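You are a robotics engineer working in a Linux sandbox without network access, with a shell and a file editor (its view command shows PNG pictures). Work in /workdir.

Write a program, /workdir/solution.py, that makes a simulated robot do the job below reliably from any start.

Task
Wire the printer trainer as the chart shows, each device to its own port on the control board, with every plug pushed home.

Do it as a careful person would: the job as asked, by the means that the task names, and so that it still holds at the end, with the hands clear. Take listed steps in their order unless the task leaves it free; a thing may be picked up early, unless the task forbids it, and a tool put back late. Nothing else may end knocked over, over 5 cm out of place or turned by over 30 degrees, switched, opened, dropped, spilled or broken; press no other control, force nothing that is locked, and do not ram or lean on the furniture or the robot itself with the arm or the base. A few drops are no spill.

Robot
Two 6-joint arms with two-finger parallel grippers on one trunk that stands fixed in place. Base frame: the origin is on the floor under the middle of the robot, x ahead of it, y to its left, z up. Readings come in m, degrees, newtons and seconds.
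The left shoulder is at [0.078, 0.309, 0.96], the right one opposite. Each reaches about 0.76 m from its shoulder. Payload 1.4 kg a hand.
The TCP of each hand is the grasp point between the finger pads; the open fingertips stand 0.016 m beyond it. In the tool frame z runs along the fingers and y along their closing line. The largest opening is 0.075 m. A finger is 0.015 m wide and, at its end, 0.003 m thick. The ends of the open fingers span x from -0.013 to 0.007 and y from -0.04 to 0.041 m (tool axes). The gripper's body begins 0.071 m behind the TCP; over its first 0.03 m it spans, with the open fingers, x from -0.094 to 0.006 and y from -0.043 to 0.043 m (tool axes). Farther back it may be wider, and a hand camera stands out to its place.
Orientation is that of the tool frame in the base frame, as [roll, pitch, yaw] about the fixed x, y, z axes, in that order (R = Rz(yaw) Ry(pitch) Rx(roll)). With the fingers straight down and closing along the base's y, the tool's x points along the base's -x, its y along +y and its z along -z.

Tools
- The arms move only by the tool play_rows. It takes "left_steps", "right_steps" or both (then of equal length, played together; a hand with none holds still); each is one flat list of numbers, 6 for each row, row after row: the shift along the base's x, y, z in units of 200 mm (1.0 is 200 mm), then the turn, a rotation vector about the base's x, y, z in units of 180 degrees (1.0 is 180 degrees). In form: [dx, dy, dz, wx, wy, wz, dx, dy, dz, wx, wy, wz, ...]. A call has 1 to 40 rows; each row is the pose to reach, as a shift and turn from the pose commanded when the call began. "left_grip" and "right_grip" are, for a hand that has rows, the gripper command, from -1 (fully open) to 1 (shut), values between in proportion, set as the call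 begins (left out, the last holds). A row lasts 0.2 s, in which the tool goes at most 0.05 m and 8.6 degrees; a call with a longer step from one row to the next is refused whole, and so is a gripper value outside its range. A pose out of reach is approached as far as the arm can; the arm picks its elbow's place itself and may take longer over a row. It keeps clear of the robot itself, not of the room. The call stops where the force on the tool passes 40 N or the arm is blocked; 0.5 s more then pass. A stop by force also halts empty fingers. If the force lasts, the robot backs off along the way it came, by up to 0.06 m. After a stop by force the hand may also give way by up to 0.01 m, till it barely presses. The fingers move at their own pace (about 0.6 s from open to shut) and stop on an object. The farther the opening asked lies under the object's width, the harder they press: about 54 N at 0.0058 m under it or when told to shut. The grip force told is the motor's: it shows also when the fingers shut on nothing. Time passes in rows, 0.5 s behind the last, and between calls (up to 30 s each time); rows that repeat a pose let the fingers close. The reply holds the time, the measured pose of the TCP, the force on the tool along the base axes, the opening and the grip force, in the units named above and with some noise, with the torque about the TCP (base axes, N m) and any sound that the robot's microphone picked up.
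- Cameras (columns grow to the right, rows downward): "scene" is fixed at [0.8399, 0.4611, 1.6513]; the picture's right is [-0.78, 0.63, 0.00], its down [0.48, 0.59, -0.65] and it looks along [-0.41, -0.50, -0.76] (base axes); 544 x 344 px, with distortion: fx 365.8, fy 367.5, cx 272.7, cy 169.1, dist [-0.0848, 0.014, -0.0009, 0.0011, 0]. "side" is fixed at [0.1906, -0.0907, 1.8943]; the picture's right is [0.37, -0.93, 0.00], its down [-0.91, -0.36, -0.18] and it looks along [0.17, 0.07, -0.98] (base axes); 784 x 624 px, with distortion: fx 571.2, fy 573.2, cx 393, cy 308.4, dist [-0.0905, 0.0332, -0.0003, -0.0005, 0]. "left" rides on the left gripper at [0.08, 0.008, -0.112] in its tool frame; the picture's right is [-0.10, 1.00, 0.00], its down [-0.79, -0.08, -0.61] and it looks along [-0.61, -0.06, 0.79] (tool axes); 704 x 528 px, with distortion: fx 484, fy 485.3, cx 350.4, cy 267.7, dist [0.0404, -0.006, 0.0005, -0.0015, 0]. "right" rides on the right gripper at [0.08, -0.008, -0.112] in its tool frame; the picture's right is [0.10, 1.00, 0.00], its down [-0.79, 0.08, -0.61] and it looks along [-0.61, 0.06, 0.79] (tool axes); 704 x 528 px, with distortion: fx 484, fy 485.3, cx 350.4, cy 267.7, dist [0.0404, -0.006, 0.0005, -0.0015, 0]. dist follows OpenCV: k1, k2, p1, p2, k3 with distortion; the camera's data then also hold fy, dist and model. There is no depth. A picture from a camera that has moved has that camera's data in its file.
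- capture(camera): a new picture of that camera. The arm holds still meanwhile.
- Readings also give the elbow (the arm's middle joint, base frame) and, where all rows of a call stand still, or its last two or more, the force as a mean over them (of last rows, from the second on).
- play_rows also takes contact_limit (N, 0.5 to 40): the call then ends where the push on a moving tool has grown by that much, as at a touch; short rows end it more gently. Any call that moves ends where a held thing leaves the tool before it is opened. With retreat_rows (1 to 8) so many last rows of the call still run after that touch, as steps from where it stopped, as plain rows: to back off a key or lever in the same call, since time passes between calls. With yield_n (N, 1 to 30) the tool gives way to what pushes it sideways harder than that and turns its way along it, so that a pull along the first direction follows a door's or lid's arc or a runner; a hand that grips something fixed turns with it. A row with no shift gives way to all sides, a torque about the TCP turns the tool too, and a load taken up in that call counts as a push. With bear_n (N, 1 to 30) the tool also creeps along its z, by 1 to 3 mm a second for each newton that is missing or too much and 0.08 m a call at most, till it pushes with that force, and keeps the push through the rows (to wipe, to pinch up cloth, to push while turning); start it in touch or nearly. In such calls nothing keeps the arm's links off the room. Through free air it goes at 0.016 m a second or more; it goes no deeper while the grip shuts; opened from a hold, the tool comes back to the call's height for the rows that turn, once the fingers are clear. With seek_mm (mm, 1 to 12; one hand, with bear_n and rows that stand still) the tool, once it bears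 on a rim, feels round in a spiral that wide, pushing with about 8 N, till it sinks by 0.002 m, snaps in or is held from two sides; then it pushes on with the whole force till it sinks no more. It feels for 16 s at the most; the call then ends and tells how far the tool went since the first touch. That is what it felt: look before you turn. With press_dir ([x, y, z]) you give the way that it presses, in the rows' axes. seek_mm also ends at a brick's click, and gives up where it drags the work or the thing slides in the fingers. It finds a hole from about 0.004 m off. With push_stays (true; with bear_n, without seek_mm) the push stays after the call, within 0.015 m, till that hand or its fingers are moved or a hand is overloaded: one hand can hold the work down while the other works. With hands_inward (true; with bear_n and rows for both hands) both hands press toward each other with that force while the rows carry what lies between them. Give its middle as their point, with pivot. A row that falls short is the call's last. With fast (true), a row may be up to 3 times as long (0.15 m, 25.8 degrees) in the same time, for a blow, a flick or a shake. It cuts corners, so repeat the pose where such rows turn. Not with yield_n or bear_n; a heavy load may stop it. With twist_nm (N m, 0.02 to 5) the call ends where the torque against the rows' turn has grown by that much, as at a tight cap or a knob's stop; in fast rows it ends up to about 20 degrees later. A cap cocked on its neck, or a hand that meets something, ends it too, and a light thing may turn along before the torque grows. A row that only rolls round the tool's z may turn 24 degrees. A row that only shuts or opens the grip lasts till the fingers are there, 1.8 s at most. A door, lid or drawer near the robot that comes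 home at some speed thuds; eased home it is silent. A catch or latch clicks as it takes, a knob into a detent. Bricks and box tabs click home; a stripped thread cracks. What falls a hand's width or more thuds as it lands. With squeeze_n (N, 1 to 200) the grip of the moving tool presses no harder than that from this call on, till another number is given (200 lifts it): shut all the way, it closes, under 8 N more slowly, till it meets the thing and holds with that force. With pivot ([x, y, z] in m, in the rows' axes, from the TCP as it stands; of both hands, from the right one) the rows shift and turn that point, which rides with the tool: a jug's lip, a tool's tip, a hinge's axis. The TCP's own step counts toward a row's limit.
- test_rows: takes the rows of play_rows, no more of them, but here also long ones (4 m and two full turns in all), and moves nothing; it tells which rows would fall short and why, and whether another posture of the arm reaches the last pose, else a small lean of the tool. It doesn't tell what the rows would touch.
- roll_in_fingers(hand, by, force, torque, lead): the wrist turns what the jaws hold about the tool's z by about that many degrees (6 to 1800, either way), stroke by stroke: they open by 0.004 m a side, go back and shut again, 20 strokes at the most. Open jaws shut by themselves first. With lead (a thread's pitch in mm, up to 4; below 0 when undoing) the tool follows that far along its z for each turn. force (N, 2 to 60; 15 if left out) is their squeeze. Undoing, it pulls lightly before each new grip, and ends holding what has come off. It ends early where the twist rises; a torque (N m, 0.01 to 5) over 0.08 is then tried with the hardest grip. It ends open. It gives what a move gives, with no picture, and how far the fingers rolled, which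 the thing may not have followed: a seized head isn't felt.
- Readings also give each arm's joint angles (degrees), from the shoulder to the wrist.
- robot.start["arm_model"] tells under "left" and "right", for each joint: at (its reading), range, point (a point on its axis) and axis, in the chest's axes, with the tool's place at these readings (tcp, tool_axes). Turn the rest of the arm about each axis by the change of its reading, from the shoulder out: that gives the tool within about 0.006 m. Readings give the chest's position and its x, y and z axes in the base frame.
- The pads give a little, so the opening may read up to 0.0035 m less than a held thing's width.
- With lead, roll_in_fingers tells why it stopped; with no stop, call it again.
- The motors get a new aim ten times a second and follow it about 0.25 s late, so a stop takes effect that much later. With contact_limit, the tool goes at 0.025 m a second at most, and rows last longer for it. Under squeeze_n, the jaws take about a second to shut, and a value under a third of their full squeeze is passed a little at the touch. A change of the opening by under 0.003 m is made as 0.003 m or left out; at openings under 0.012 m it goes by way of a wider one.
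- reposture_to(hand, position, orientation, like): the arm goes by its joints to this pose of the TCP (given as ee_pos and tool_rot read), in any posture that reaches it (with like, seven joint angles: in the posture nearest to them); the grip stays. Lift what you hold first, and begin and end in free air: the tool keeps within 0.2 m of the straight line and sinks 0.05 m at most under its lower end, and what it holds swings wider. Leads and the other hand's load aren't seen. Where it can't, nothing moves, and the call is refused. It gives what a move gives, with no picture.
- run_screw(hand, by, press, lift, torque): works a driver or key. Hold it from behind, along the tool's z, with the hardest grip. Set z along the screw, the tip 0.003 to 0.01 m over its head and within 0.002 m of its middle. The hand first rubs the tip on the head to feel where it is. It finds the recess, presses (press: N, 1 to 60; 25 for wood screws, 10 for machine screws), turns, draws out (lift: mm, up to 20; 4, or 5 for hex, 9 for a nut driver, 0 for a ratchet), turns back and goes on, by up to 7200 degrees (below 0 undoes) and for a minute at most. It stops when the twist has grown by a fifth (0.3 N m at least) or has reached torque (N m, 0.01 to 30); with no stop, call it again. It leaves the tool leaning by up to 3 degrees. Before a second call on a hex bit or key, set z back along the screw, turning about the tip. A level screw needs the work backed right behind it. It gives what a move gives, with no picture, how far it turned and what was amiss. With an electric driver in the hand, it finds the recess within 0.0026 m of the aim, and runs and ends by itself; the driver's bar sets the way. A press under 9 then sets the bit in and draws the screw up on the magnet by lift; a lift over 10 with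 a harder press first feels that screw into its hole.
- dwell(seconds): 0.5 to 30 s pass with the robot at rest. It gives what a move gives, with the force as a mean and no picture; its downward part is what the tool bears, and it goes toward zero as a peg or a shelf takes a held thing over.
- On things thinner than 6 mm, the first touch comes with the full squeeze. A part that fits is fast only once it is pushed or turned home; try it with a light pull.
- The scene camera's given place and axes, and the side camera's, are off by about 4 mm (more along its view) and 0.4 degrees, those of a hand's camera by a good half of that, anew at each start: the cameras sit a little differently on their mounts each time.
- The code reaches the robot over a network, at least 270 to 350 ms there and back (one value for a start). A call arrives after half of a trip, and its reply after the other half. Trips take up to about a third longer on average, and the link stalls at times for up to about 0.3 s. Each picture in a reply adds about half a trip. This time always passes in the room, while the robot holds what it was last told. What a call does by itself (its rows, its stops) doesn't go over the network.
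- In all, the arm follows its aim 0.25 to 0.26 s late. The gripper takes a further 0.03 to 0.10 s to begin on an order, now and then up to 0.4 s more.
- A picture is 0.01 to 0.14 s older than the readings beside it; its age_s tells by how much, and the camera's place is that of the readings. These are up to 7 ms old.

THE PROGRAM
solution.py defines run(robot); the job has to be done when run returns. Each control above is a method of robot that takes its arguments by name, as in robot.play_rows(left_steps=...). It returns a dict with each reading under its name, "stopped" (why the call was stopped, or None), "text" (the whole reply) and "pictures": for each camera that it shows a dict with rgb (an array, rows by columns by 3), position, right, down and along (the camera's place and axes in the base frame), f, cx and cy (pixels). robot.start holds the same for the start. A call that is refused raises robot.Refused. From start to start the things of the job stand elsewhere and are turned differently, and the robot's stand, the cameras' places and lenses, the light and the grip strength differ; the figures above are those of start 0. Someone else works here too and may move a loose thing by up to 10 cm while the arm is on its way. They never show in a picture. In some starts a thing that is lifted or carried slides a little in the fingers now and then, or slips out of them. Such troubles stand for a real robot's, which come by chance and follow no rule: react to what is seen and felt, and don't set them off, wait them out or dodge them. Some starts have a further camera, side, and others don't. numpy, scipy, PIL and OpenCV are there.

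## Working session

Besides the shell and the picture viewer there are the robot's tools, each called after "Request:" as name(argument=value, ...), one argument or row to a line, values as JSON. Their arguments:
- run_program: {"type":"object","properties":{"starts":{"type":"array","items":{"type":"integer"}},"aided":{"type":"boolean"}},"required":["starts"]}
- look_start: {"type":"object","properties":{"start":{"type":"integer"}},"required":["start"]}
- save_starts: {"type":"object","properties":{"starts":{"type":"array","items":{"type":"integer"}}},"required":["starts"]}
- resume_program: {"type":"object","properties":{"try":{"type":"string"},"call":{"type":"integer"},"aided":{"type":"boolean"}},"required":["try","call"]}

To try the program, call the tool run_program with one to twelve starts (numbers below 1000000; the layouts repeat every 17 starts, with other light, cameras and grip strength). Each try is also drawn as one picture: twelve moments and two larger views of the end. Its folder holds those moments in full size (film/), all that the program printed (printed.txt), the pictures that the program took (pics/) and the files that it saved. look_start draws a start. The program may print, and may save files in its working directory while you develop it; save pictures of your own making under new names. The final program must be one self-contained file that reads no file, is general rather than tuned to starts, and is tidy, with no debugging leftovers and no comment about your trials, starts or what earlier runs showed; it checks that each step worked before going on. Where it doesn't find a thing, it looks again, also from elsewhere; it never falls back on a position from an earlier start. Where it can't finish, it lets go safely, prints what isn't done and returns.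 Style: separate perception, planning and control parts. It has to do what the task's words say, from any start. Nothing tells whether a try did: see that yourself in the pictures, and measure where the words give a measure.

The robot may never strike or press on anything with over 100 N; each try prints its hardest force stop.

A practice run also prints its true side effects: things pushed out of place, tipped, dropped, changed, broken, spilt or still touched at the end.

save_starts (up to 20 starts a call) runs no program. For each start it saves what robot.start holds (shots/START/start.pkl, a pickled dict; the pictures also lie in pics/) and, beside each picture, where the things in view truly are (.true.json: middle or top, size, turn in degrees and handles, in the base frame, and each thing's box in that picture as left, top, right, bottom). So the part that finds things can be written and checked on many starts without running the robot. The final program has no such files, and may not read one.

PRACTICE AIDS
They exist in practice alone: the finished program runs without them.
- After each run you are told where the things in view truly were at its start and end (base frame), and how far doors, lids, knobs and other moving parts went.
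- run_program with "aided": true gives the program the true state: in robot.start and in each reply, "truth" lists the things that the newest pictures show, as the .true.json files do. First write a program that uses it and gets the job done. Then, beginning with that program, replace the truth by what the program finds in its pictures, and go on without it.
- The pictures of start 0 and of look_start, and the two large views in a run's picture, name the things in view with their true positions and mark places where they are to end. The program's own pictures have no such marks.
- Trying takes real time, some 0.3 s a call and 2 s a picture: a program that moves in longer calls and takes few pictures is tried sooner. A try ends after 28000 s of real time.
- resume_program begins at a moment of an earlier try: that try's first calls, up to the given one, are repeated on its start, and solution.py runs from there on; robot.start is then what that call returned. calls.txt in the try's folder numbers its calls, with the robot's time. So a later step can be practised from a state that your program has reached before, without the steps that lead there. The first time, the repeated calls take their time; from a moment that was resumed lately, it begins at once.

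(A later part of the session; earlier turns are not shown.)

```bash
cd /workdir && ls -la . src dev runs | head -100 && wc -l src/*.py dev/*.py
```

```text
.:
total 68
drwxr-xr-x  9 agent agent  4096 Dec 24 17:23 .
drwxr-xr-x 22 root  root   4096 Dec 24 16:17 ..
drwx------  3 agent agent  4096 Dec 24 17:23 .config
drwxr-xr-x  2 agent agent  4096 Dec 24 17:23 dev
drwxr-xr-x  2 agent agent  4096 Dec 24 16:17 pics
drwxr-xr-x 27 agent agent  4096 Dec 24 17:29 runs
drwxr-xr-x 19 agent agent  4096 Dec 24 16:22 shots
-rw-r--r--  1 agent agent 30350 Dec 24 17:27 solution.py
drwxr-xr-x  2 agent agent  4096 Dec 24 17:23 src
drwxr-xr-x  3 agent agent  4096 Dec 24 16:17 start0

dev:
total 148
drwxr-xr-x 2 agent agent 4096 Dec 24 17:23 .
drwxr-xr-x 9 agent agent 4096 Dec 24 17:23 ..
-rw-r--r-- 1 agent agent 2068 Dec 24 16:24 base.py
-rw-r--r-- 1 agent agent 1889 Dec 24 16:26 bot2.py
-rw-r--r-- 1 agent agent  996 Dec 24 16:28 cam.py
-rw-r--r-- 1 agent agent  529 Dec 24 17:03 crop.py
-rw-r--r-- 1 agent agent  939 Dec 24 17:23 dbg.py
-rw-r--r-- 1 agent agent  828 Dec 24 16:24 e1.py
-rw-r--r-- 1 agent agent 2315 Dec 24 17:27 e10.py
-rw-r--r-- 1 agent agent 1130 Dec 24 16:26 e2.py
-rw-r--r-- 1 agent agent  712 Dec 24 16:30 e3.py
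-rw-r--r-- 1 agent agent  991 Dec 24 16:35 e4.py
-rw-r--r-- 1 agent agent 1597 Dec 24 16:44 e5.py
-rw-r--r-- 1 agent agent 1572 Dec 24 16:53 e6.py
-rw-r--r-- 1 agent agent 1069 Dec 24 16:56 e7.py
-rw-r--r-- 1 agent agent 1001 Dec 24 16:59 e8.py
-rw-r--r-- 1 agent agent 1817 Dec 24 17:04 e9.py
-rw-r--r-- 1 agent agent 1667 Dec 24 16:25 kin.py
-rw-r--r-- 1 agent agent  106 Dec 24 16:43 mk.sh
-rw-r--r-- 1 agent agent   56 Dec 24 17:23 mk2.sh
-rw-r--r-- 1 agent agent  571 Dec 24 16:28 mont.py
-rw-r--r-- 1 agent agent 6879 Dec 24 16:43 rig.py
-rw-r--r-- 1 agent agent  834 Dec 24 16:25 t1.py
-rw-r--r-- 1 agent agent 1128 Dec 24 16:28 t2.py
-rw-r--r-- 1 agent agent 1021 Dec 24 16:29 t3.py
-rw-r--r-- 1 agent agent 1433 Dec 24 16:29 t4.py
-rw-r--r-- 1 agent agent  761 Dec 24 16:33 t5.py
-rw-r--r-- 1 agent agent 2003 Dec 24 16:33 t6.py
-rw-r--r-- 1 agent agent 1605 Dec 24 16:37 t7.py
-rw-r--r-- 1 agent agent 1204 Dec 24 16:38 t8.py
-rw-r--r-- 1 agent agent 1065 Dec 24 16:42 t9.py
-rw-r--r-- 1 agent agent 4691 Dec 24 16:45 track.py
-rw-r--r-- 1 agent agent 5664 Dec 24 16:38 trainers.pkl
-rw-r--r-- 1 agent agent 1233 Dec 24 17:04 util.py

runs:
total 108
drwxr-xr-x 27 agent agent 4096 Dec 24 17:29 .
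drwxr-xr-x  9 agent agent 4096 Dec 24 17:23 ..
drwxr-xr-x  4 agent agent 4096 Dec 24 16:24 002_start0
drwxr-xr-x  4 agent agent 4096 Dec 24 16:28 003_start0
drwxr-xr-x  4 agent agent 4096 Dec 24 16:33 004_start0
drwxr-xr-x  4 agent agent 4096 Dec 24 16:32 004_start17
drwxr-xr-x  4 agent agent 4096 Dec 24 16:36 005_start0
drwxr-xr-x  4 agent agent 4096 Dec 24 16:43 006_start0
drwxr-xr-x  4 agent agent 4096 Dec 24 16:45 007_start0
drwxr-xr-x  4 agent agent 4096 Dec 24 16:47 008_start0
drwxr-xr-x  4 agent agent 4096 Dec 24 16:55 009_start0
drwxr-xr-x  4 agent agent 4096 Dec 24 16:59 010_start0
drwxr-xr-x  4 agent agent 4096 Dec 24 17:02 011_start0
drwxr-xr-x  4 agent agent 4096 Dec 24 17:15 012_start0
drwxr-xr-x  4 agent agent 4096 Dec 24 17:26 013_start0
drwxr-xr-x  4 agent agent 4096 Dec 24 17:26 013_start1
drwxr-xr-x  4 agent agent 4096 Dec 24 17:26 013_start2
drwxr-xr-x  4 agent agent 4096 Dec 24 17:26 013_start3
drwxr-xr-x  4 agent agent 4096 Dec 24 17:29 014_start10
drwxr-xr-x  4 agent agent 4096 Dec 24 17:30 014_start11
drwxr-xr-x  4 agent agent 4096 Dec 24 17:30 014_start12
drwxr-xr-x  4 agent agent 4096 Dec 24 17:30 014_start4
drwxr-xr-x  4 agent agent 4096 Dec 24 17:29 014_start5
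drwxr-xr-x  4 agent agent 4096 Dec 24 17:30 014_start6
drwxr-xr-x  4 agent agent 4096 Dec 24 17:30 014_start7
drwxr-xr-x  4 agent agent 4096 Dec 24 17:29 014_start8
drwxr-xr-x  4 agent agent 4096 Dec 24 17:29 014_start9

src:
total 44
drwxr-xr-x 2 agent agent  4096 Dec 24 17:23 .
drwxr-xr-x 9 agent agent  4096 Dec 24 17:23 ..
-rw-r--r-- 1 agent agent  8876 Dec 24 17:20 a_models.py
-rw-r--r-- 1 agent agent 13887 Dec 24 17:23 b_views.py
-rw-r--r-- 1 agent agent  4333 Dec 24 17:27 f_control.py
  201 src/a_models.py
  254 src/b_views.py
   88 src/f_control.py
   39 dev/base.py
   32 dev/bot2.py
   17 dev/cam.py
    7 dev/crop.py
   16 dev/dbg.py
   13 dev/e1.py
   26 dev/e10.py
   15 dev/e2.py
   14 dev/e3.py
   19 dev/e4.py
   22 dev/e5.py
   24 dev/e6.py
   16 dev/e7.py
   18 dev/e8.py
   31 dev/e9.py
   35 dev/kin.py
   10 dev/mont.py
  101 dev/rig.py
   18 dev/t1.py
   14 dev/t2.py
   16 dev/t3.py
   20 dev/t4.py
   13 dev/t5.py
   24 dev/t6.py
   24 dev/t7.py
   24 dev/t8.py
   10 dev/t9.py
   70 dev/track.py
   22 dev/util.py
 1253 total
```

```bash
cd /workdir && cat src/a_models.py
```

```text
"""Wires the printer trainer: every lead joins a device to its own port, as the chart shows.

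Each plug is picked up as it lies, tipped in the fingers against an edge of the trainer until it
points along them, and pushed into its socket until it snaps.

Parts: models, perception, planning, control, task.  Lengths are in m, angles in rad.  Unless said
otherwise, poses are in the trainer's frame: origin on the table under the middle of its plate, x away
from the robot, y to the left, z up.
"""
import itertools
from dataclasses import dataclass, field

import cv2
import numpy as np
from numpy.linalg import inv, norm
from scipy.spatial.transform import Rotation

MM, DEG = 1e-3, np.pi / 180
UP = np.array([0.0, 0.0, 1.0])


# ======================================================================================== MODELS
# ---------------------------------------------------------------------------------------- geometry

def rotation(vector):
    """Rotation matrices of rotation vectors (..., 3)."""
    vector = np.asarray(vector, float)
    return Rotation.from_rotvec(vector.reshape(-1, 3)).as_matrix().reshape(vector.shape + (3,))


def about(axis, angle):
    """Rotation matrices about the axis 0, 1 or 2."""
    return rotation(np.asarray(angle, float)[..., None] * np.eye(3)[axis])


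def pose(place=(0, 0, 0), turn=np.eye(3)):
    place, turn = np.asarray(place, float), np.asarray(turn, float)
    out = np.zeros(np.broadcast_shapes(place.shape[:-1], turn.shape[:-2]) + (4, 4))
    out[..., :3, :3], out[..., :3, 3], out[..., 3, 3] = turn, place, 1
    return out


def carry(frame, points):
    """Points (n, 3) of the frames (..., 4, 4) in the outer frame: (..., n, 3)."""
    return np.asarray(points) @ np.swapaxes(frame[..., :3, :3], -1, -2) + frame[..., None, :3, 3]


def shifted(frame, by):
    return pose(frame[..., :3, 3] + by, frame[..., :3, :3])


def nudged(frame, step):
    """The frame shifted by step[:3] and turned about its own origin by step[3:]."""
    return pose(frame[..., :3, 3] + step[..., :3], rotation(step[..., 3:]) @ frame[..., :3, :3])


def offset(frame, start):
    """The step that nudges start to frame."""
    turn = frame[..., :3, :3] @ np.swapaxes(start[..., :3, :3], -1, -2)
    vector = Rotation.from_matrix(turn.reshape(-1, 3, 3)).as_rotvec().reshape(turn.shape[:-1])
    return np.concatenate([frame[..., :3, 3] - start[..., :3, 3], vector], -1)


def unit(vector):
    return vector / (norm(vector, axis=-1, keepdims=True) + 1e-12)


def squared_up(matrix):
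    left, _, right = np.linalg.svd(matrix)
    return left @ right


def grid(*axes):
    """All combinations of the given values, one a row."""
    return np.stack(np.meshgrid(*axes, indexing='ij'), -1).reshape(-1, len(axes)).astype(float)


def corners(low, high):
    return grid(*zip(low, high))


# ---------------------------------------------------------------------------------------- trainer

TABLE_HEIGHT = 0.74
PLATE = np.array([[-135, -200, 0], [135, 200, 12]]) * MM
BOARD = np.array([[-125.1, -150, 12], [-35.05, 150, 22.1]]) * MM
PORTS = ['X', 'Y', 'Z', 'E', 'STOP', 'FAN', 'HEAT']
DEVICES = ['Z MOTOR', 'FAN', 'X MOTOR', 'EXTRUDER', 'HEATER', 'Y MOTOR', 'END STOP']
CHART = [('X', 'X MOTOR', 'black'), ('Y', 'Y MOTOR', 'black'), ('Z', 'Z MOTOR', 'black'),
         ('E', 'EXTRUDER', 'black'), ('STOP', 'END STOP', 'yellow'), ('FAN', 'FAN', 'blue'),
         ('HEAT', 'HEATER', 'red')]
WIDER = {'black': 4.05 * MM, 'yellow': 0, 'blue': 0, 'red': 0}  # four pins against two


@dataclass(eq=False)
class Socket:
    name: str
    colour: str
    mouth: np.ndarray
    filled: bool = False

    def hole(self):
        return np.array([4.25 * MM + WIDER[self.colour] / 2, 3.15 * MM])

    def shell(self):
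        return np.array([8.85 * MM + WIDER[self.colour] / 2, 8.1 * MM])


def make_connections():
    """The (port, device socket) pair of each line of the chart."""
    return [(Socket('port ' + port, colour, np.array([-56.1, 120 - 40 * PORTS.index(port), 34.75]) * MM),
             Socket(device, colour, np.array([22.95, 165 - 55 * DEVICES.index(device), 28.8]) * MM))
            for port, device, colour in CHART]


# ---------------------------------------------------------------------------------------- robot

JOINTS = [0, 1, 3, 4, 5, 6]
FINGERS_DOWN = np.diag([-1.0, 1.0, -1.0])
# Sections of a finger: tool z, its thickness there, and the tool x of its sloping edge.
FINGER = np.array([[16, 3, -9], [0, 5.5, -22], [-14, 9, -35], [-48, 23, -70], [-71, 25, -94]]) * MM
FINGER_EDGE = 6 * MM


def hand_turn(heading, lean, roll=0.0):
    """Tool axes with the camera's side toward the heading; a positive lean raises that side."""
    return about(2, heading) @ about(0, roll) @ FINGERS_DOWN @ about(1, lean)


def finger_sections(gap, side):
    """Corners (sections, 4, 3) of one finger in the tool frame."""
    return np.array([[[x, side * (gap / 2 + y), z] for x in (FINGER_EDGE, back) for y in (0, thick)]
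                     for z, thick, back in FINGER])


class Kinematics:
    """Closed-form kinematics of one arm in the base frame, for arrays of postures (..., 6)."""

    def __init__(self, start, hand):
        model = start['arm_model'][hand]
        points, axes = np.array(model['point'])[JOINTS], np.array(model['axis'])[JOINTS]
        tool_axes = np.array(model['tool_axes'])
        across = unit(np.cross(points[3] - points[2], points[1] - points[2]))
        # The two arms count some joints the opposite way; postures here count alike for both.
        self.signs = np.sign((axes * [UP, across, across, across, np.cross(across, tool_axes[2]),
                                      tool_axes[2]]).sum(1))
        at = self.posture(model['at'])
        self.limits = np.sort([self.posture(ends) for ends in np.array(model['range']).T], 0)
        chest = pose(start['chest position'], squared_up(np.array(start['chest axes']).T))
        self.base = chest @ pose(points[0])
        wrist = points[4] + axes[4] * ((points[5] - points[4]) @ axes[4])
        flat = (np.array([*points[1:4], wrist]) - points[0]) @ about(2, at[0])
        flat = flat[:, 0] + 1j * flat[:, 2]
        self.shoulder = flat[0]
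        self.links = np.diff(flat) * np.exp(1j * np.cumsum(at[1:4]))
        self.tool = tool_axes @ (model['tcp'] - wrist)

    def posture(self, readings):
        middle = np.array([0, 0, 0, 0, np.pi / 2, 0])
        return middle + self.signs * (np.radians(readings)[JOINTS] - middle)

    def skeleton(self, q):
        """Shoulder, elbow, end of the forearm and wrist: (..., 4, 3)."""
        steps = self.links * np.exp(-1j * np.cumsum(q[..., 1:4], -1))
        flat = self.shoulder + np.concatenate([0 * steps[..., :1], np.cumsum(steps, -1)], -1)
        points = np.stack([flat.real * np.cos(q[..., :1]), flat.real * np.sin(q[..., :1]), flat.imag], -1)
        return points @ self.base[:3, :3].T + self.base[:3, 3]

    def forward(self, q):
        turn = (self.base[:3, :3] @ about(2, q[..., 0]) @ about(1, q[..., 1:4].sum(-1) - np.pi)
                @ about(0, np.pi / 2 - q[..., 4]) @ about(2, -q[..., 5]) @ FINGERS_DOWN)
        return pose(self.skeleton(q)[..., 3, :] + turn @ self.tool, turn)

    def inverse(self, tool):
        """Postures for tool poses; NaN where the arm is too short.  Joint limits are not looked at."""
        tool = inv(self.base) @ tool
        wrist = tool[..., :3, 3] - tool[..., :3, :3] @ self.tool
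        swing = np.arctan2(wrist[..., 1], wrist[..., 0])
        m = about(2, -swing) @ tool[..., :3, :3] @ FINGERS_DOWN
        pitch = np.pi + np.arctan2(m[..., 0, 2], m[..., 2, 2])
        span = (norm(wrist[..., :2], axis=-1) + 1j * wrist[..., 2] - self.shoulder
                - self.links[2] * np.exp(-1j * pitch))
        upper, fore = self.links[:2]
        cosine = (abs(span) ** 2 - abs(upper) ** 2 - abs(fore) ** 2) / (2 * abs(upper * fore))
        elbow = np.arccos(np.where(abs(cosine) < 1, cosine, np.nan)) + np.angle(fore / upper)
        shoulder = np.angle(upper + fore * np.exp(-1j * elbow)) - np.angle(span)
        return np.stack([swing, shoulder, elbow, pitch - shoulder - elbow,
                         np.pi / 2 + np.arcsin(np.clip(m[..., 1, 2], -1, 1)),
                         -np.arctan2(m[..., 1, 0], m[..., 1, 1])], -1)

    def jacobian(self, q, point=(0, 0, 0)):
        """Motion (6, joints) of a point of the tool frame."""
        frames = self.forward(q + np.eye(7, 6, -1) * 1e-6) @ pose(point)
        return offset(frames[1:], frames[0]).T / 1e-6

    def weight_torque(self, q):
        postures = q[..., None, :] + np.eye(7, 6, -1) * 1e-6
        heights = self.skeleton(postures)[..., 2]
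        hand = (self.forward(postures) @ [-0.044, 0, -0.11, 1])[..., 2]
        energy = 9.81 * ((heights[..., 1:] + heights[..., :-1]) / 2 @ [1.47, 0.98, 0.47] + hand)
        return (energy[..., :1] - energy[..., 1:]) / 1e-6
```

```bash
cd /workdir && cat src/b_views.py
```

```text
# ==================================================================================== PERCEPTION
# ---------------------------------------------------------------------------------------- pictures

class View:
    """A picture with its lens and the pose of its camera (x right, y down, z along)."""

    def __init__(self, picture):
        self.rgb = picture['rgb']
        self.lens = np.array([[picture['f'], 0, picture['cx']],
                              [0, picture.get('fy', picture['f']), picture['cy']], [0, 0, 1.0]])
        self.distortion = np.array(picture.get('dist', np.zeros(5)), float)
        self.pose = pose(picture['position'], squared_up(np.c_[picture['right'], picture['down'], picture['along']]))
        self.clear = np.ones(self.rgb.shape[:2], bool)  # not hidden by the hand
        self.maps = {}

    def project(self, points, camera=None):
        camera = self.pose if camera is None else camera
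        return self.pixels((points - camera[:3, 3]) @ camera[:3, :3])

    def pixels(self, local):
        depth = np.maximum(local[..., 2], 1e-3)
        x, y = local[..., 0] / depth, local[..., 1] / depth
        k1, k2, p1, p2, k3 = self.distortion
        r = np.minimum(x * x + y * y, 2)
        gain = 1 + r * (k1 + r * (k2 + r * k3))
        return np.stack([(x * gain + 2 * p1 * x * y + p2 * (r + 2 * x * x)) * self.lens[0, 0] + self.lens[0, 2],
                         (y * gain + p1 * (r + 2 * y * y) + 2 * p2 * x * y) * self.lens[1, 1] + self.lens[1, 2]], -1)

    def rays(self, pixels):
        flat = cv2.undistortPoints(np.asarray(pixels, float).reshape(-1, 1, 2), self.lens, self.distortion)[:, 0]
        return unit(np.c_[flat, np.ones(len(flat))] @ self.pose[:3, :3].T)

    def at_height(self, pixels, height):
        rays = self.rays(pixels)
        return self.pose[:3, 3] + rays * ((height - self.pose[2, 3]) / np.minimum(rays[:, 2], -1e-3))[:, None]

    def outline(self, solids, camera=None, margin=0):
        """Mask of convex solids, each given by its corners."""
        mask = np.zeros(self.clear.shape, np.uint8)
        for solid in solids:
            pixels = np.clip(self.project(solid.reshape(-1, 3), camera), -5000, 5000)
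            cv2.fillConvexPoly(mask, cv2.convexHull(np.round(pixels).astype(np.int32)), 1)
        return cv2.dilate(mask, np.ones((2 * margin + 1,) * 2, np.uint8)) > 0

    def mask_hand(self, mount, gap):
        fingers = [finger_sections(gap, side) for side in (-1, 1)]
        self.clear = ~self.outline([f[i:i + 2] for f in fingers for i in range(len(f) - 1)], mount, 7)
        self.clear[410:] = False


def sample(image, pixels, outside=0.0):
    """The image read between its pixels, for an array (..., 2) of places."""
    flat = pixels.reshape(-1, 2).astype(np.float32)
    rows = np.resize(flat, (len(flat) // 1024 + 1, 1024, 2))
    values = cv2.remap(image.astype(np.float32, copy=False), rows, None, cv2.INTER_LINEAR,
                       borderValue=(outside,) * 4)
    return values.reshape((-1,) + image.shape[2:])[:len(flat)].reshape(pixels.shape[:-1] + image.shape[2:])


def blurred(image, sigma):
    return cv2.GaussianBlur(image.astype(np.float32), (0, 0), sigma)


def ramp(value, zero, one):
    return np.clip((value - zero) / (one - zero), 0, 1)


# ---------------------------------------------------------------------------------------- trainer

def greenness(view):
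    red, green, blue = np.moveaxis(blurred(view.rgb, 0.6), -1, 0) + 3
    return ramp(green / red, 1.25, 1.6) * ramp(green / blue, 1.1, 1.3)


def find_trainer(views):
    """Rough pose of the trainer in the base frame, by its green board; None if no picture shows it."""
    step = 4 * MM
    xs, ys = np.arange(0.1, 0.85, step), np.arange(-0.65, 0.65, step)
    plane = grid(xs, ys, [TABLE_HEIGHT + BOARD[1, 2]])
    green = sum(sample(greenness(v) * v.clear, v.project(plane)) for v in views).reshape(len(xs), len(ys))
    green = np.minimum(green, 1).astype(np.float32)
    around = np.arange(-48, 49) * step
    best, place = 0.0, None
    for yaw in np.arange(-30, 31, 2) * DEG:
        local = abs(grid(around, around, [0]) @ about(2, yaw))[:, :2]
        inside = (local < (BOARD[1] - BOARD[0])[:2] / 2).all(1).reshape(len(around), -1).astype(np.float32)
        cover = blurred(cv2.filter2D(green, -1, inside / inside.sum(), borderType=cv2.BORDER_CONSTANT), 2)
        if cover.max() > best:
            i, j = np.unravel_index(cover.argmax(), cover.shape)
            best, place = cover.max(), pose([xs[i], ys[j], TABLE_HEIGHT], about(2, yaw))
    return place @ pose([-BOARD[:, 0].mean(), 0, 0]) if best > 0.3 else None


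class TrainerEdges:
    """Points on the level edges of the plate, the board and the sockets, with their bright sides."""

    def __init__(self, sockets):
        rows = [self.rectangle(np.r_[part[:, :2].mean(0), part[1, 2]], (part[1] - part[0])[:2] / 2, count, 4 * MM, *kind)
                for part, count, kind in ((PLATE, 40, (-1, 0)), (BOARD, 30, (1, -1)))]
        for socket in sockets:
            if not socket.filled:
                rows.append(self.rectangle(socket.mouth, socket.hole(), 4, 1.2 * MM, 1, 0))
                if socket.mouth[0] < BOARD[1, 0]:
                    rows.append(self.rectangle(socket.mouth, socket.shell(), 4, 2 * MM, -1, 1))
        rows = np.vstack(rows)
        self.points, self.bright, self.facing = rows[:, :3], rows[:, 3:6], rows[:, 6]

    @staticmethod
    def rectangle(middle, half, count, margin, outward, facing):
        """facing: +1 or -1 if the edge shows only from its bright or its dark side, else 0."""
        axes = np.eye(3)
        return [np.r_[middle + side * half[a] * axes[a] + t * axes[1 - a], side * outward * axes[a], facing]
                for a in (0, 1) for side in (-1, 1)
                for t in np.linspace(margin - half[1 - a], half[1 - a] - margin, count)]

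    def seen(self, view, camera):
        """Indices, pixels and picture normals of the points that the camera should see."""
        pixels = view.project(self.points, camera)
        along = view.project(self.points + np.cross(UP, self.bright) * MM, camera) - pixels
        across = view.project(self.points + self.bright * MM, camera) - pixels
        normals = unit(np.c_[-along[:, 1], along[:, 0]])
        normals *= np.sign((normals * across).sum(1))[:, None]
        sight = camera[:3, 3] - self.points
        shown = ((sample(view.clear, pixels) > 0.99) & (sight @ camera[:3, 2] < -0.03)
                 & (self.facing * (sight * self.bright).sum(1) >= 0))
        return np.flatnonzero(shown), pixels[shown], normals[shown]

    def search(self, view, camera):
        """Wide search for the camera's pose: shifts of the picture at several rolls and distances."""
        image = cv2.pyrDown(np.log(blurred(view.rgb[..., 0], 0.7) + 12))
        gx, gy = cv2.Sobel(image, cv2.CV_32F, 1, 0) / 8, cv2.Sobel(image, cv2.CV_32F, 0, 1) / 8
        size, reach = np.hypot(gx, gy) + 1e-6, 45
        layers = []
        for angle in np.arange(16) * np.pi / 8:
            layer = ramp(size, 0, 0.12) * ramp((gx * np.cos(angle) + gy * np.sin(angle)) / size, 0.8, 1)
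            layer = cv2.dilate((layer * view.clear[::2, ::2]).astype(np.float32), np.ones((3, 3)))
            layers.append(np.pad(blurred(layer, 1), reach + 1))
        best, found = -1, camera
        for roll, ahead in grid(np.arange(-9, 9.1, 1.5) * DEG, [-0.018, 0, 0.018]):
            trial = camera @ pose([0, 0, ahead], about(2, roll))
            _, pixels, normals = self.seen(view, trial)
            bins = np.round(np.arctan2(normals[:, 1], normals[:, 0]) * 8 / np.pi).astype(int) % 16
            votes = np.zeros((2 * reach + 1,) * 2, np.float32)
            for (u, v), k in zip(np.round(pixels / 2).astype(int) + 1, bins):
                votes += layers[k][v:v + 2 * reach + 1, u:u + 2 * reach + 1]
            if votes.max() > best:
                v, u = np.array(np.unravel_index(votes.argmax(), votes.shape)) - reach
                best, found = votes.max(), trial @ pose(turn=rotation(np.array([v, -u, 0]) * 1.74 / view.lens[0, 0]))
        return found

    def fit(self, view, camera, expected, spread, reaches):
        """Draws the camera's pose onto the edges.  Gives the pose, its information and the share matched."""
        soft, plain = np.log(blurred(view.rgb[..., 0], 0.7) + 12), blurred(view.rgb[..., 0], 0.6) / 100
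        weight, information, share = inv(spread), np.zeros((6, 6)), 0.0
        for reach in reaches:
            index, pixels, normals = self.seen(view, camera)
            if len(index) < 12:
                return expected, np.zeros((6, 6)), 0.0
            pixels, found = rising_edges(soft if reach > 2 else plain, pixels, normals, reach)
            points, pixels, normals = self.points[index[found]], pixels[found], normals[found]
            for _ in range(4):
                misses = np.array([((view.project(points, c) - pixels) * normals).sum(1)
                                   for c in nudged(camera, np.eye(7, 6, -1) * 1e-6)])
                slope = (misses[1:] - misses[0]) / 1e-6
                trust = 1 / (1 + (misses[0] / (0.2 * reach)) ** 2)
                information = (slope * trust) @ slope.T
                pull = slope @ (trust * misses[0]) + weight @ offset(camera, expected)
                camera = nudged(camera, -np.linalg.solve(information + weight, pull))
            share = (abs(misses[0]) < 0.7).sum() / len(index)
        return camera, information, share


def rising_edges(image, pixels, normals, reach):
    """The strongest step from dark to bright along each normal, and whether there is one."""
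    steps = np.arange(-reach - 1, reach + 1.01, 0.5)
    line = pixels[:, None] + steps[:, None] * normals[:, None]
    along = np.c_[-normals[:, 1], normals[:, 0]][:, None]
    profile = np.mean([sample(image, line + k * along, np.nan) for k in (-1, 0, 1)], 0)
    rise = np.nan_to_num(profile[:, 2:] - profile[:, :-2])
    peak = (rise[:, 1:-1] >= rise[:, :-2]) & (rise[:, 1:-1] > rise[:, 2:])
    score = peak * np.minimum(rise[:, 1:-1], 0.3) * (1 - 0.5 * abs(steps[2:-2]) / reach)
    best = score.argmax(1)
    before, top, after = (rise[np.arange(len(best)), best + k] for k in (0, 1, 2))
    shift = steps[best + 2] + 0.25 * (before - after) / np.minimum(before - 2 * top + after, -1e-9)
    return pixels + np.clip(shift, -reach, reach)[:, None] * normals, score.max(1) > 0.03


class Calibration:
    """Where an arm truly is, learnt from its camera's pictures of the trainer (a Kalman filter).

    The state holds each joint's offset, sag and play, the camera's mount and the trainer's place.
    """

    def __init__(self, kinematics, trainer, mount):
        self.kinematics, self.trainer, self.nominal_mount = kinematics, trainer, mount
        self.state = np.r_[np.zeros(6), 0, 0.05, -0.1, 0.55, 0.4, 0, 0.2, 0.07, 0.02, 0.1, 0.1, 0.1, np.zeros(10)] * DEG
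        self.spread = np.diag(np.r_[np.array([1.5, 1.5, 1.5, 2.5, 3, 3, 0.01, 0.1, 0.15, 0.4, 0.4, 0.1] + [0.1] * 6) * DEG,
                                    [2 * MM] * 3, [0.25 * DEG] * 3, 12 * MM, 12 * MM, 4 * MM, 2 * DEG] ** 2)
        self.pictures = 0

    def errors(self, q, driven, state):
        return state[..., :6] + state[..., 6:12] * self.kinematics.weight_torque(q) - state[..., 12:18] * driven

    def place(self, state):
        return nudged(self.trainer, np.insert(state[..., 24:], [3, 3], 0, -1))

    def mount(self, state=None):
        state = self.state if state is None else state
        return self.nominal_mount @ nudged(np.eye(4), state[..., 18:24])

    def tool(self, q, driven=0, state=None):
        """True tool poses for joint readings; driven tells which way each motor presses (-1 to 1)."""
        state = self.state if state is None else state
        return inv(self.place(state)) @ self.kinematics.forward(q + self.errors(q, driven, state))

    def posture(self, tool, driven=0, margin=4 * DEG):
        """Joint readings that give these true tool poses; NaN where they are out of reach."""
        q = self.kinematics.inverse(self.place(self.state) @ tool)
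        q = q - self.errors(np.nan_to_num(q), driven, self.state)
        low, high = self.kinematics.limits
        within = ((q > low + margin) & (q < high - margin)).all(-1) & (q[..., 2] > 25 * DEG)
        return np.where(within[..., None], q, np.nan)

    def update(self, view, q, driven, edges):
        """Sets the view's pose, from the trainer's edges as far as they show, and learns from it."""
        def predict(state):
            states = state + np.eye(29, 28, -1) * 1e-6
            cameras = self.tool(q, driven, states) @ self.mount(states)
            return cameras[0], offset(cameras[1:], cameras[0]).T / 1e-6

        expected, slope = predict(self.state)
        noise = slope[:, :6] @ slope[:, :6].T * (0.07 * DEG) ** 2
        spread = slope @ self.spread @ slope.T + noise
        view.pose = expected
        if self.pictures < 3:
            camera, information, share = edges.fit(view, edges.search(view, expected), expected, spread, (8, 6, 4, 3, 2, 2))
        else:
            camera, information, share = edges.fit(view, expected, expected, spread, (7, 4, 3, 2, 2))
        step = offset(camera, expected)
        view.share, view.step = share, step
        if share < 0.45 or step @ inv(spread) @ step > 60:
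            return False
        before, predicted = self.state, expected
        for _ in range(3):
            total = slope @ self.spread @ slope.T + noise + inv(information + np.eye(6))
            gain = self.spread @ slope.T @ inv(total)
            self.state = before + gain @ (offset(camera, predicted) + slope @ (self.state - before))
            predicted, slope = predict(self.state)
        self.spread = self.spread - gain @ total @ gain.T
        self.pictures += 1
        view.pose = camera
        return True
```

```bash
cd /workdir && cat src/f_control.py dev/dbg.py dev/e10.py dev/mk2.sh
```

```text
# ======================================================================================= CONTROL

STIFFNESS = np.array([80, 80, 80, 10, 10, 10.0])  # N m / rad
FRICTION_LAG = np.array([0.35, 1.55, 0.9, 0.75, 0.95, 0.87]) * DEG
FULL_OPENING = 75 * MM


class Arm:
    """One arm, moved along joint paths with its friction and softness allowed for."""

    def __init__(self, robot, hand):
        self.robot, self.hand = robot, hand
        self.kinematics = Kinematics(robot.start, hand)
        self.read(robot.start)
        self.command = self.q.copy()
        self.lag = np.array([-FRICTION_LAG, FRICTION_LAG])
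        self.mount = inv(self.kinematics.forward(self.q)) @ View(robot.start['pictures'][hand]).pose
        self.calibration = None
        self.correction = np.zeros(6)
        self.heard = ''

    def read(self, reply):
        turn = Rotation.from_euler('xyz', reply[self.hand + '_tool_rot'], degrees=True).as_matrix()
        joints = self.kinematics.posture(reply[self.hand + '_joint angles'])
        solved = self.kinematics.inverse(pose(reply[self.hand + '_ee_pos'], turn))
        self.q = (joints + solved) / 2 if abs(solved - joints).max() < 0.3 * DEG else joints
        self.gap = reply[self.hand + '_finger_gap']
        self.force = np.array(reply[self.hand + '_ft_force'])

    def driven(self):
        return np.clip((self.command - self.q) / (0.6 * FRICTION_LAG), -1, 1)

    def tool(self):
        return self.calibration.tool(self.q, self.driven())

    def look(self, edges):
        view = View(self.robot.capture(camera=self.hand)['pictures'][self.hand])
        view.dq = self.kinematics.inverse(view.pose @ inv(self.mount)) - self.q
        self.q = self.q + view.dq
        view.mask_hand(self.calibration.mount(), self.gap)
        view.registered = self.calibration.update(view, self.q, self.driven(), edges)
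        view.tool = view.pose @ inv(self.calibration.mount())
        self.correction = offset(view.tool, self.tool())
        return view

    def play(self, commands, opening=None, hold=0, **options):
        """Sends joint commands as rows.  Tells whether all of them ran."""
        low, high = self.kinematics.limits
        rows = [self.command]
        for goal in np.clip(np.reshape(commands, (-1, 6)), low + 0.3 * DEG, high - 0.3 * DEG):
            step = offset(*self.kinematics.forward(np.array([goal, rows[-1]])))
            count = 1 + int(max(norm(step[:3]) / 0.046, norm(step[3:]) / 0.14, abs(goal - rows[-1]).max() / 0.2))
            rows += list(np.linspace(rows[-1], goal, count + 1)[1:])
        rows = np.array(rows[1:] + rows[-1:] * hold)
        if opening is not None:
            options[self.hand + '_grip'] = float(np.clip(1 - 2 * opening / FULL_OPENING, -1, 1))
        for part in np.array_split(rows, (len(rows) - 1) // 40 + 1):
            steps = offset(self.kinematics.forward(part), self.kinematics.forward(self.command))
            options[self.hand + '_steps'] = (steps / np.repeat([0.2, np.pi], 3)).ravel().tolist()
            reply = self.robot.play_rows(**options)
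            self.read(reply)
            self.heard += str(reply.get('heard', ''))
            self.command = part[-1]
            if reply['stopped'] or any('out of reach' in key for key in reply):
                self.command = self.q.copy()
                return False
        return True

    def with_lag(self, path):
        """Commands that lead each joint by its friction, and the way each joint ends up moving."""
        commands, at, way = [], self.q, np.zeros(6)
        for q in path:
            moves = abs(q - at) > 0.12 * DEG
            way, at = np.where(moves, np.sign(q - at), way), np.where(moves, q, at)
            commands.append(at + np.where(way > 0, self.lag[1], self.lag[0]) * abs(way))
        return np.array(commands), way

    def follow(self, path, **options):
        """Moves along joint postures through free air, and notes the lag that each joint showed."""
        start = self.q
        commands, way = self.with_lag(path)
        done = self.play(commands, **options)
        lag = self.command - self.q
        for j in np.flatnonzero(done & (way * (self.q - start) > 0.4 * DEG)):
            self.lag[int(way[j] > 0), j] = way[j] * np.clip(way[j] * lag[j], 0.4 * FRICTION_LAG[j], 1.8 * FRICTION_LAG[j])
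        return done
import sys,pickle,time
np.set_printoptions(precision=2,suppress=True,linewidth=200)
class Count:
    def __init__(s,robot,n=0): s._r=robot; s.n=n; s.start=robot.start; s.Refused=robot.Refused; s.t=0; s.truth=None
    def __getattr__(s,k):
        if k.startswith('__'): raise AttributeError(k)
        f=getattr(s._r,k)
        def g(**kw):
            r=f(**kw); s.n+=1; s.t=r.get('time_s',s.t); s.truth=r.get('truth',s.truth); s.last=r
            if r.get('stopped') or any('out of reach' in x for x in r): print('   >>',r.get('stopped'),[v for x,v in r.items() if 'out of reach' in x])
            return r
        return g
def slim(v):
    d=dict(v.__dict__); d['maps']={}; d['rgb']=cv2.imencode('.png',v.rgb)[1]; d['clear']=cv2.imencode('.png',v.clear.astype(np.uint8))[1]; return d
def fat(d):
    v=View.__new__(View); v.__dict__.update(d); v.rgb=cv2.imdecode(d['rgb'],1); v.clear=cv2.imdecode(d['clear'],0)>0; v.maps={}; return v
def run(robot):
    sys.stdout=open('out.txt','w',buffering=1); robot=Count(robot); log=[]
    socks=[s for c in make_connections() for s in c]; edges=TrainerEdges(socks)
    B=find_trainer([View(p) for p in robot.start['pictures'].values()]); print('trainer',B[:3,3],offset(B,np.eye(4))[5]/DEG)
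    arms={h:Arm(robot,h) for h in ('right','left')}
    def go(a,q):
        a.follow(np.linspace(a.q,q,int(abs(q-a.q).max()/0.12)+2)[1:])
    def aim(a,target,dist,head,lean):
        g=grid(np.arange(-40,41,10),np.arange(-20,41,10),[-20,0,20],[-0.04,0,0.04,0.08]); R=hand_turn((head+g[:,0])*DEG,(lean+g[:,1])*DEG,g[:,2]*DEG)
        M=a.calibration.mount(); d=M[:3,:3]@unit(np.array([0,-0.3,1])); T=pose(target-(dist+g[:,3:4])*(R@d)-R@M[:3,3],R)
        q=a.calibration.posture(T); c=np.where(np.isnan(q[:,0])|(T[:,2,3]<0.1)|(T[:,0,3]>0.15)|(T[:,1,3]<-0.38),1e9,abs(g[:,0])/2+abs(g[:,1])+abs(g[:,2])*1.5+abs(g[:,3])*200)
        if c.min()>1e8: print('no view',target); return
        go(a,q[c.argmin()]); v=a.look(edges); v.q=a.q; v.cmd=a.command; v.mount=a.mount; log.append((a.hand,slim(v),robot.truth))
        print(a.hand,robot.t,'view',g[c.argmin()],v.registered,'share %.2f'%v.share,'step',offset(nudged(v.pose,-v.step*0)@pose([0,0,.14]),nudged(v.pose,-v.step)@pose([0,0,.14]))[:3]*1e3,v.step[3:]/DEG,'dq',v.dq/DEG)
    try:
      for h,a in arms.items():
        a.calibration=Calibration(a.kinematics,B,a.mount); s=-1 if h=='right' else 1; park=np.array([s*(25 if s>0 or B[1,3]<-0.12 else 5),-5,85,84,90,-s*20])*DEG
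        a.play([],opening=0.0,hold=1)
        for t,d,head,lean in [((-0.04,s*0.06,0.02),0.33,0,0),((-0.04,s*0.1,0.02),0.28,s*80,0),((-0.04,s*0.1,0.02),0.28,-s*80,-10),((-0.02,s*0.14,0.02),0.27,-s*80,20),
                              ((-0.08,s*0.27,0),0.3,-s*80,0),((0.1,s*0.27,0),0.3,-s*70,10),((0.12,s*0.3,0),0.34,0,20),((0.0,s*0.3,0),0.34,0,10),((-0.12,s*0.3,0),0.34,0,10)]:
            aim(a,np.array(t),d,head,lean)
        print('state',a.calibration.state[:6]/DEG,a.calibration.state[18:21]*1e3,a.calibration.place(a.calibration.state)[:3,3],a.calibration.state[27]/DEG)
        log.append(('cal',h,a.calibration.state,a.calibration.place(a.calibration.state),B))
        go(a,a.q+np.array([0,-10,0,0,0,0])*DEG); go(a,park)
    finally:
        pickle.dump(log,open('log.pkl','wb'))
cd /workdir; cat src/*.py dev/dbg.py "$@" > solution.py
```

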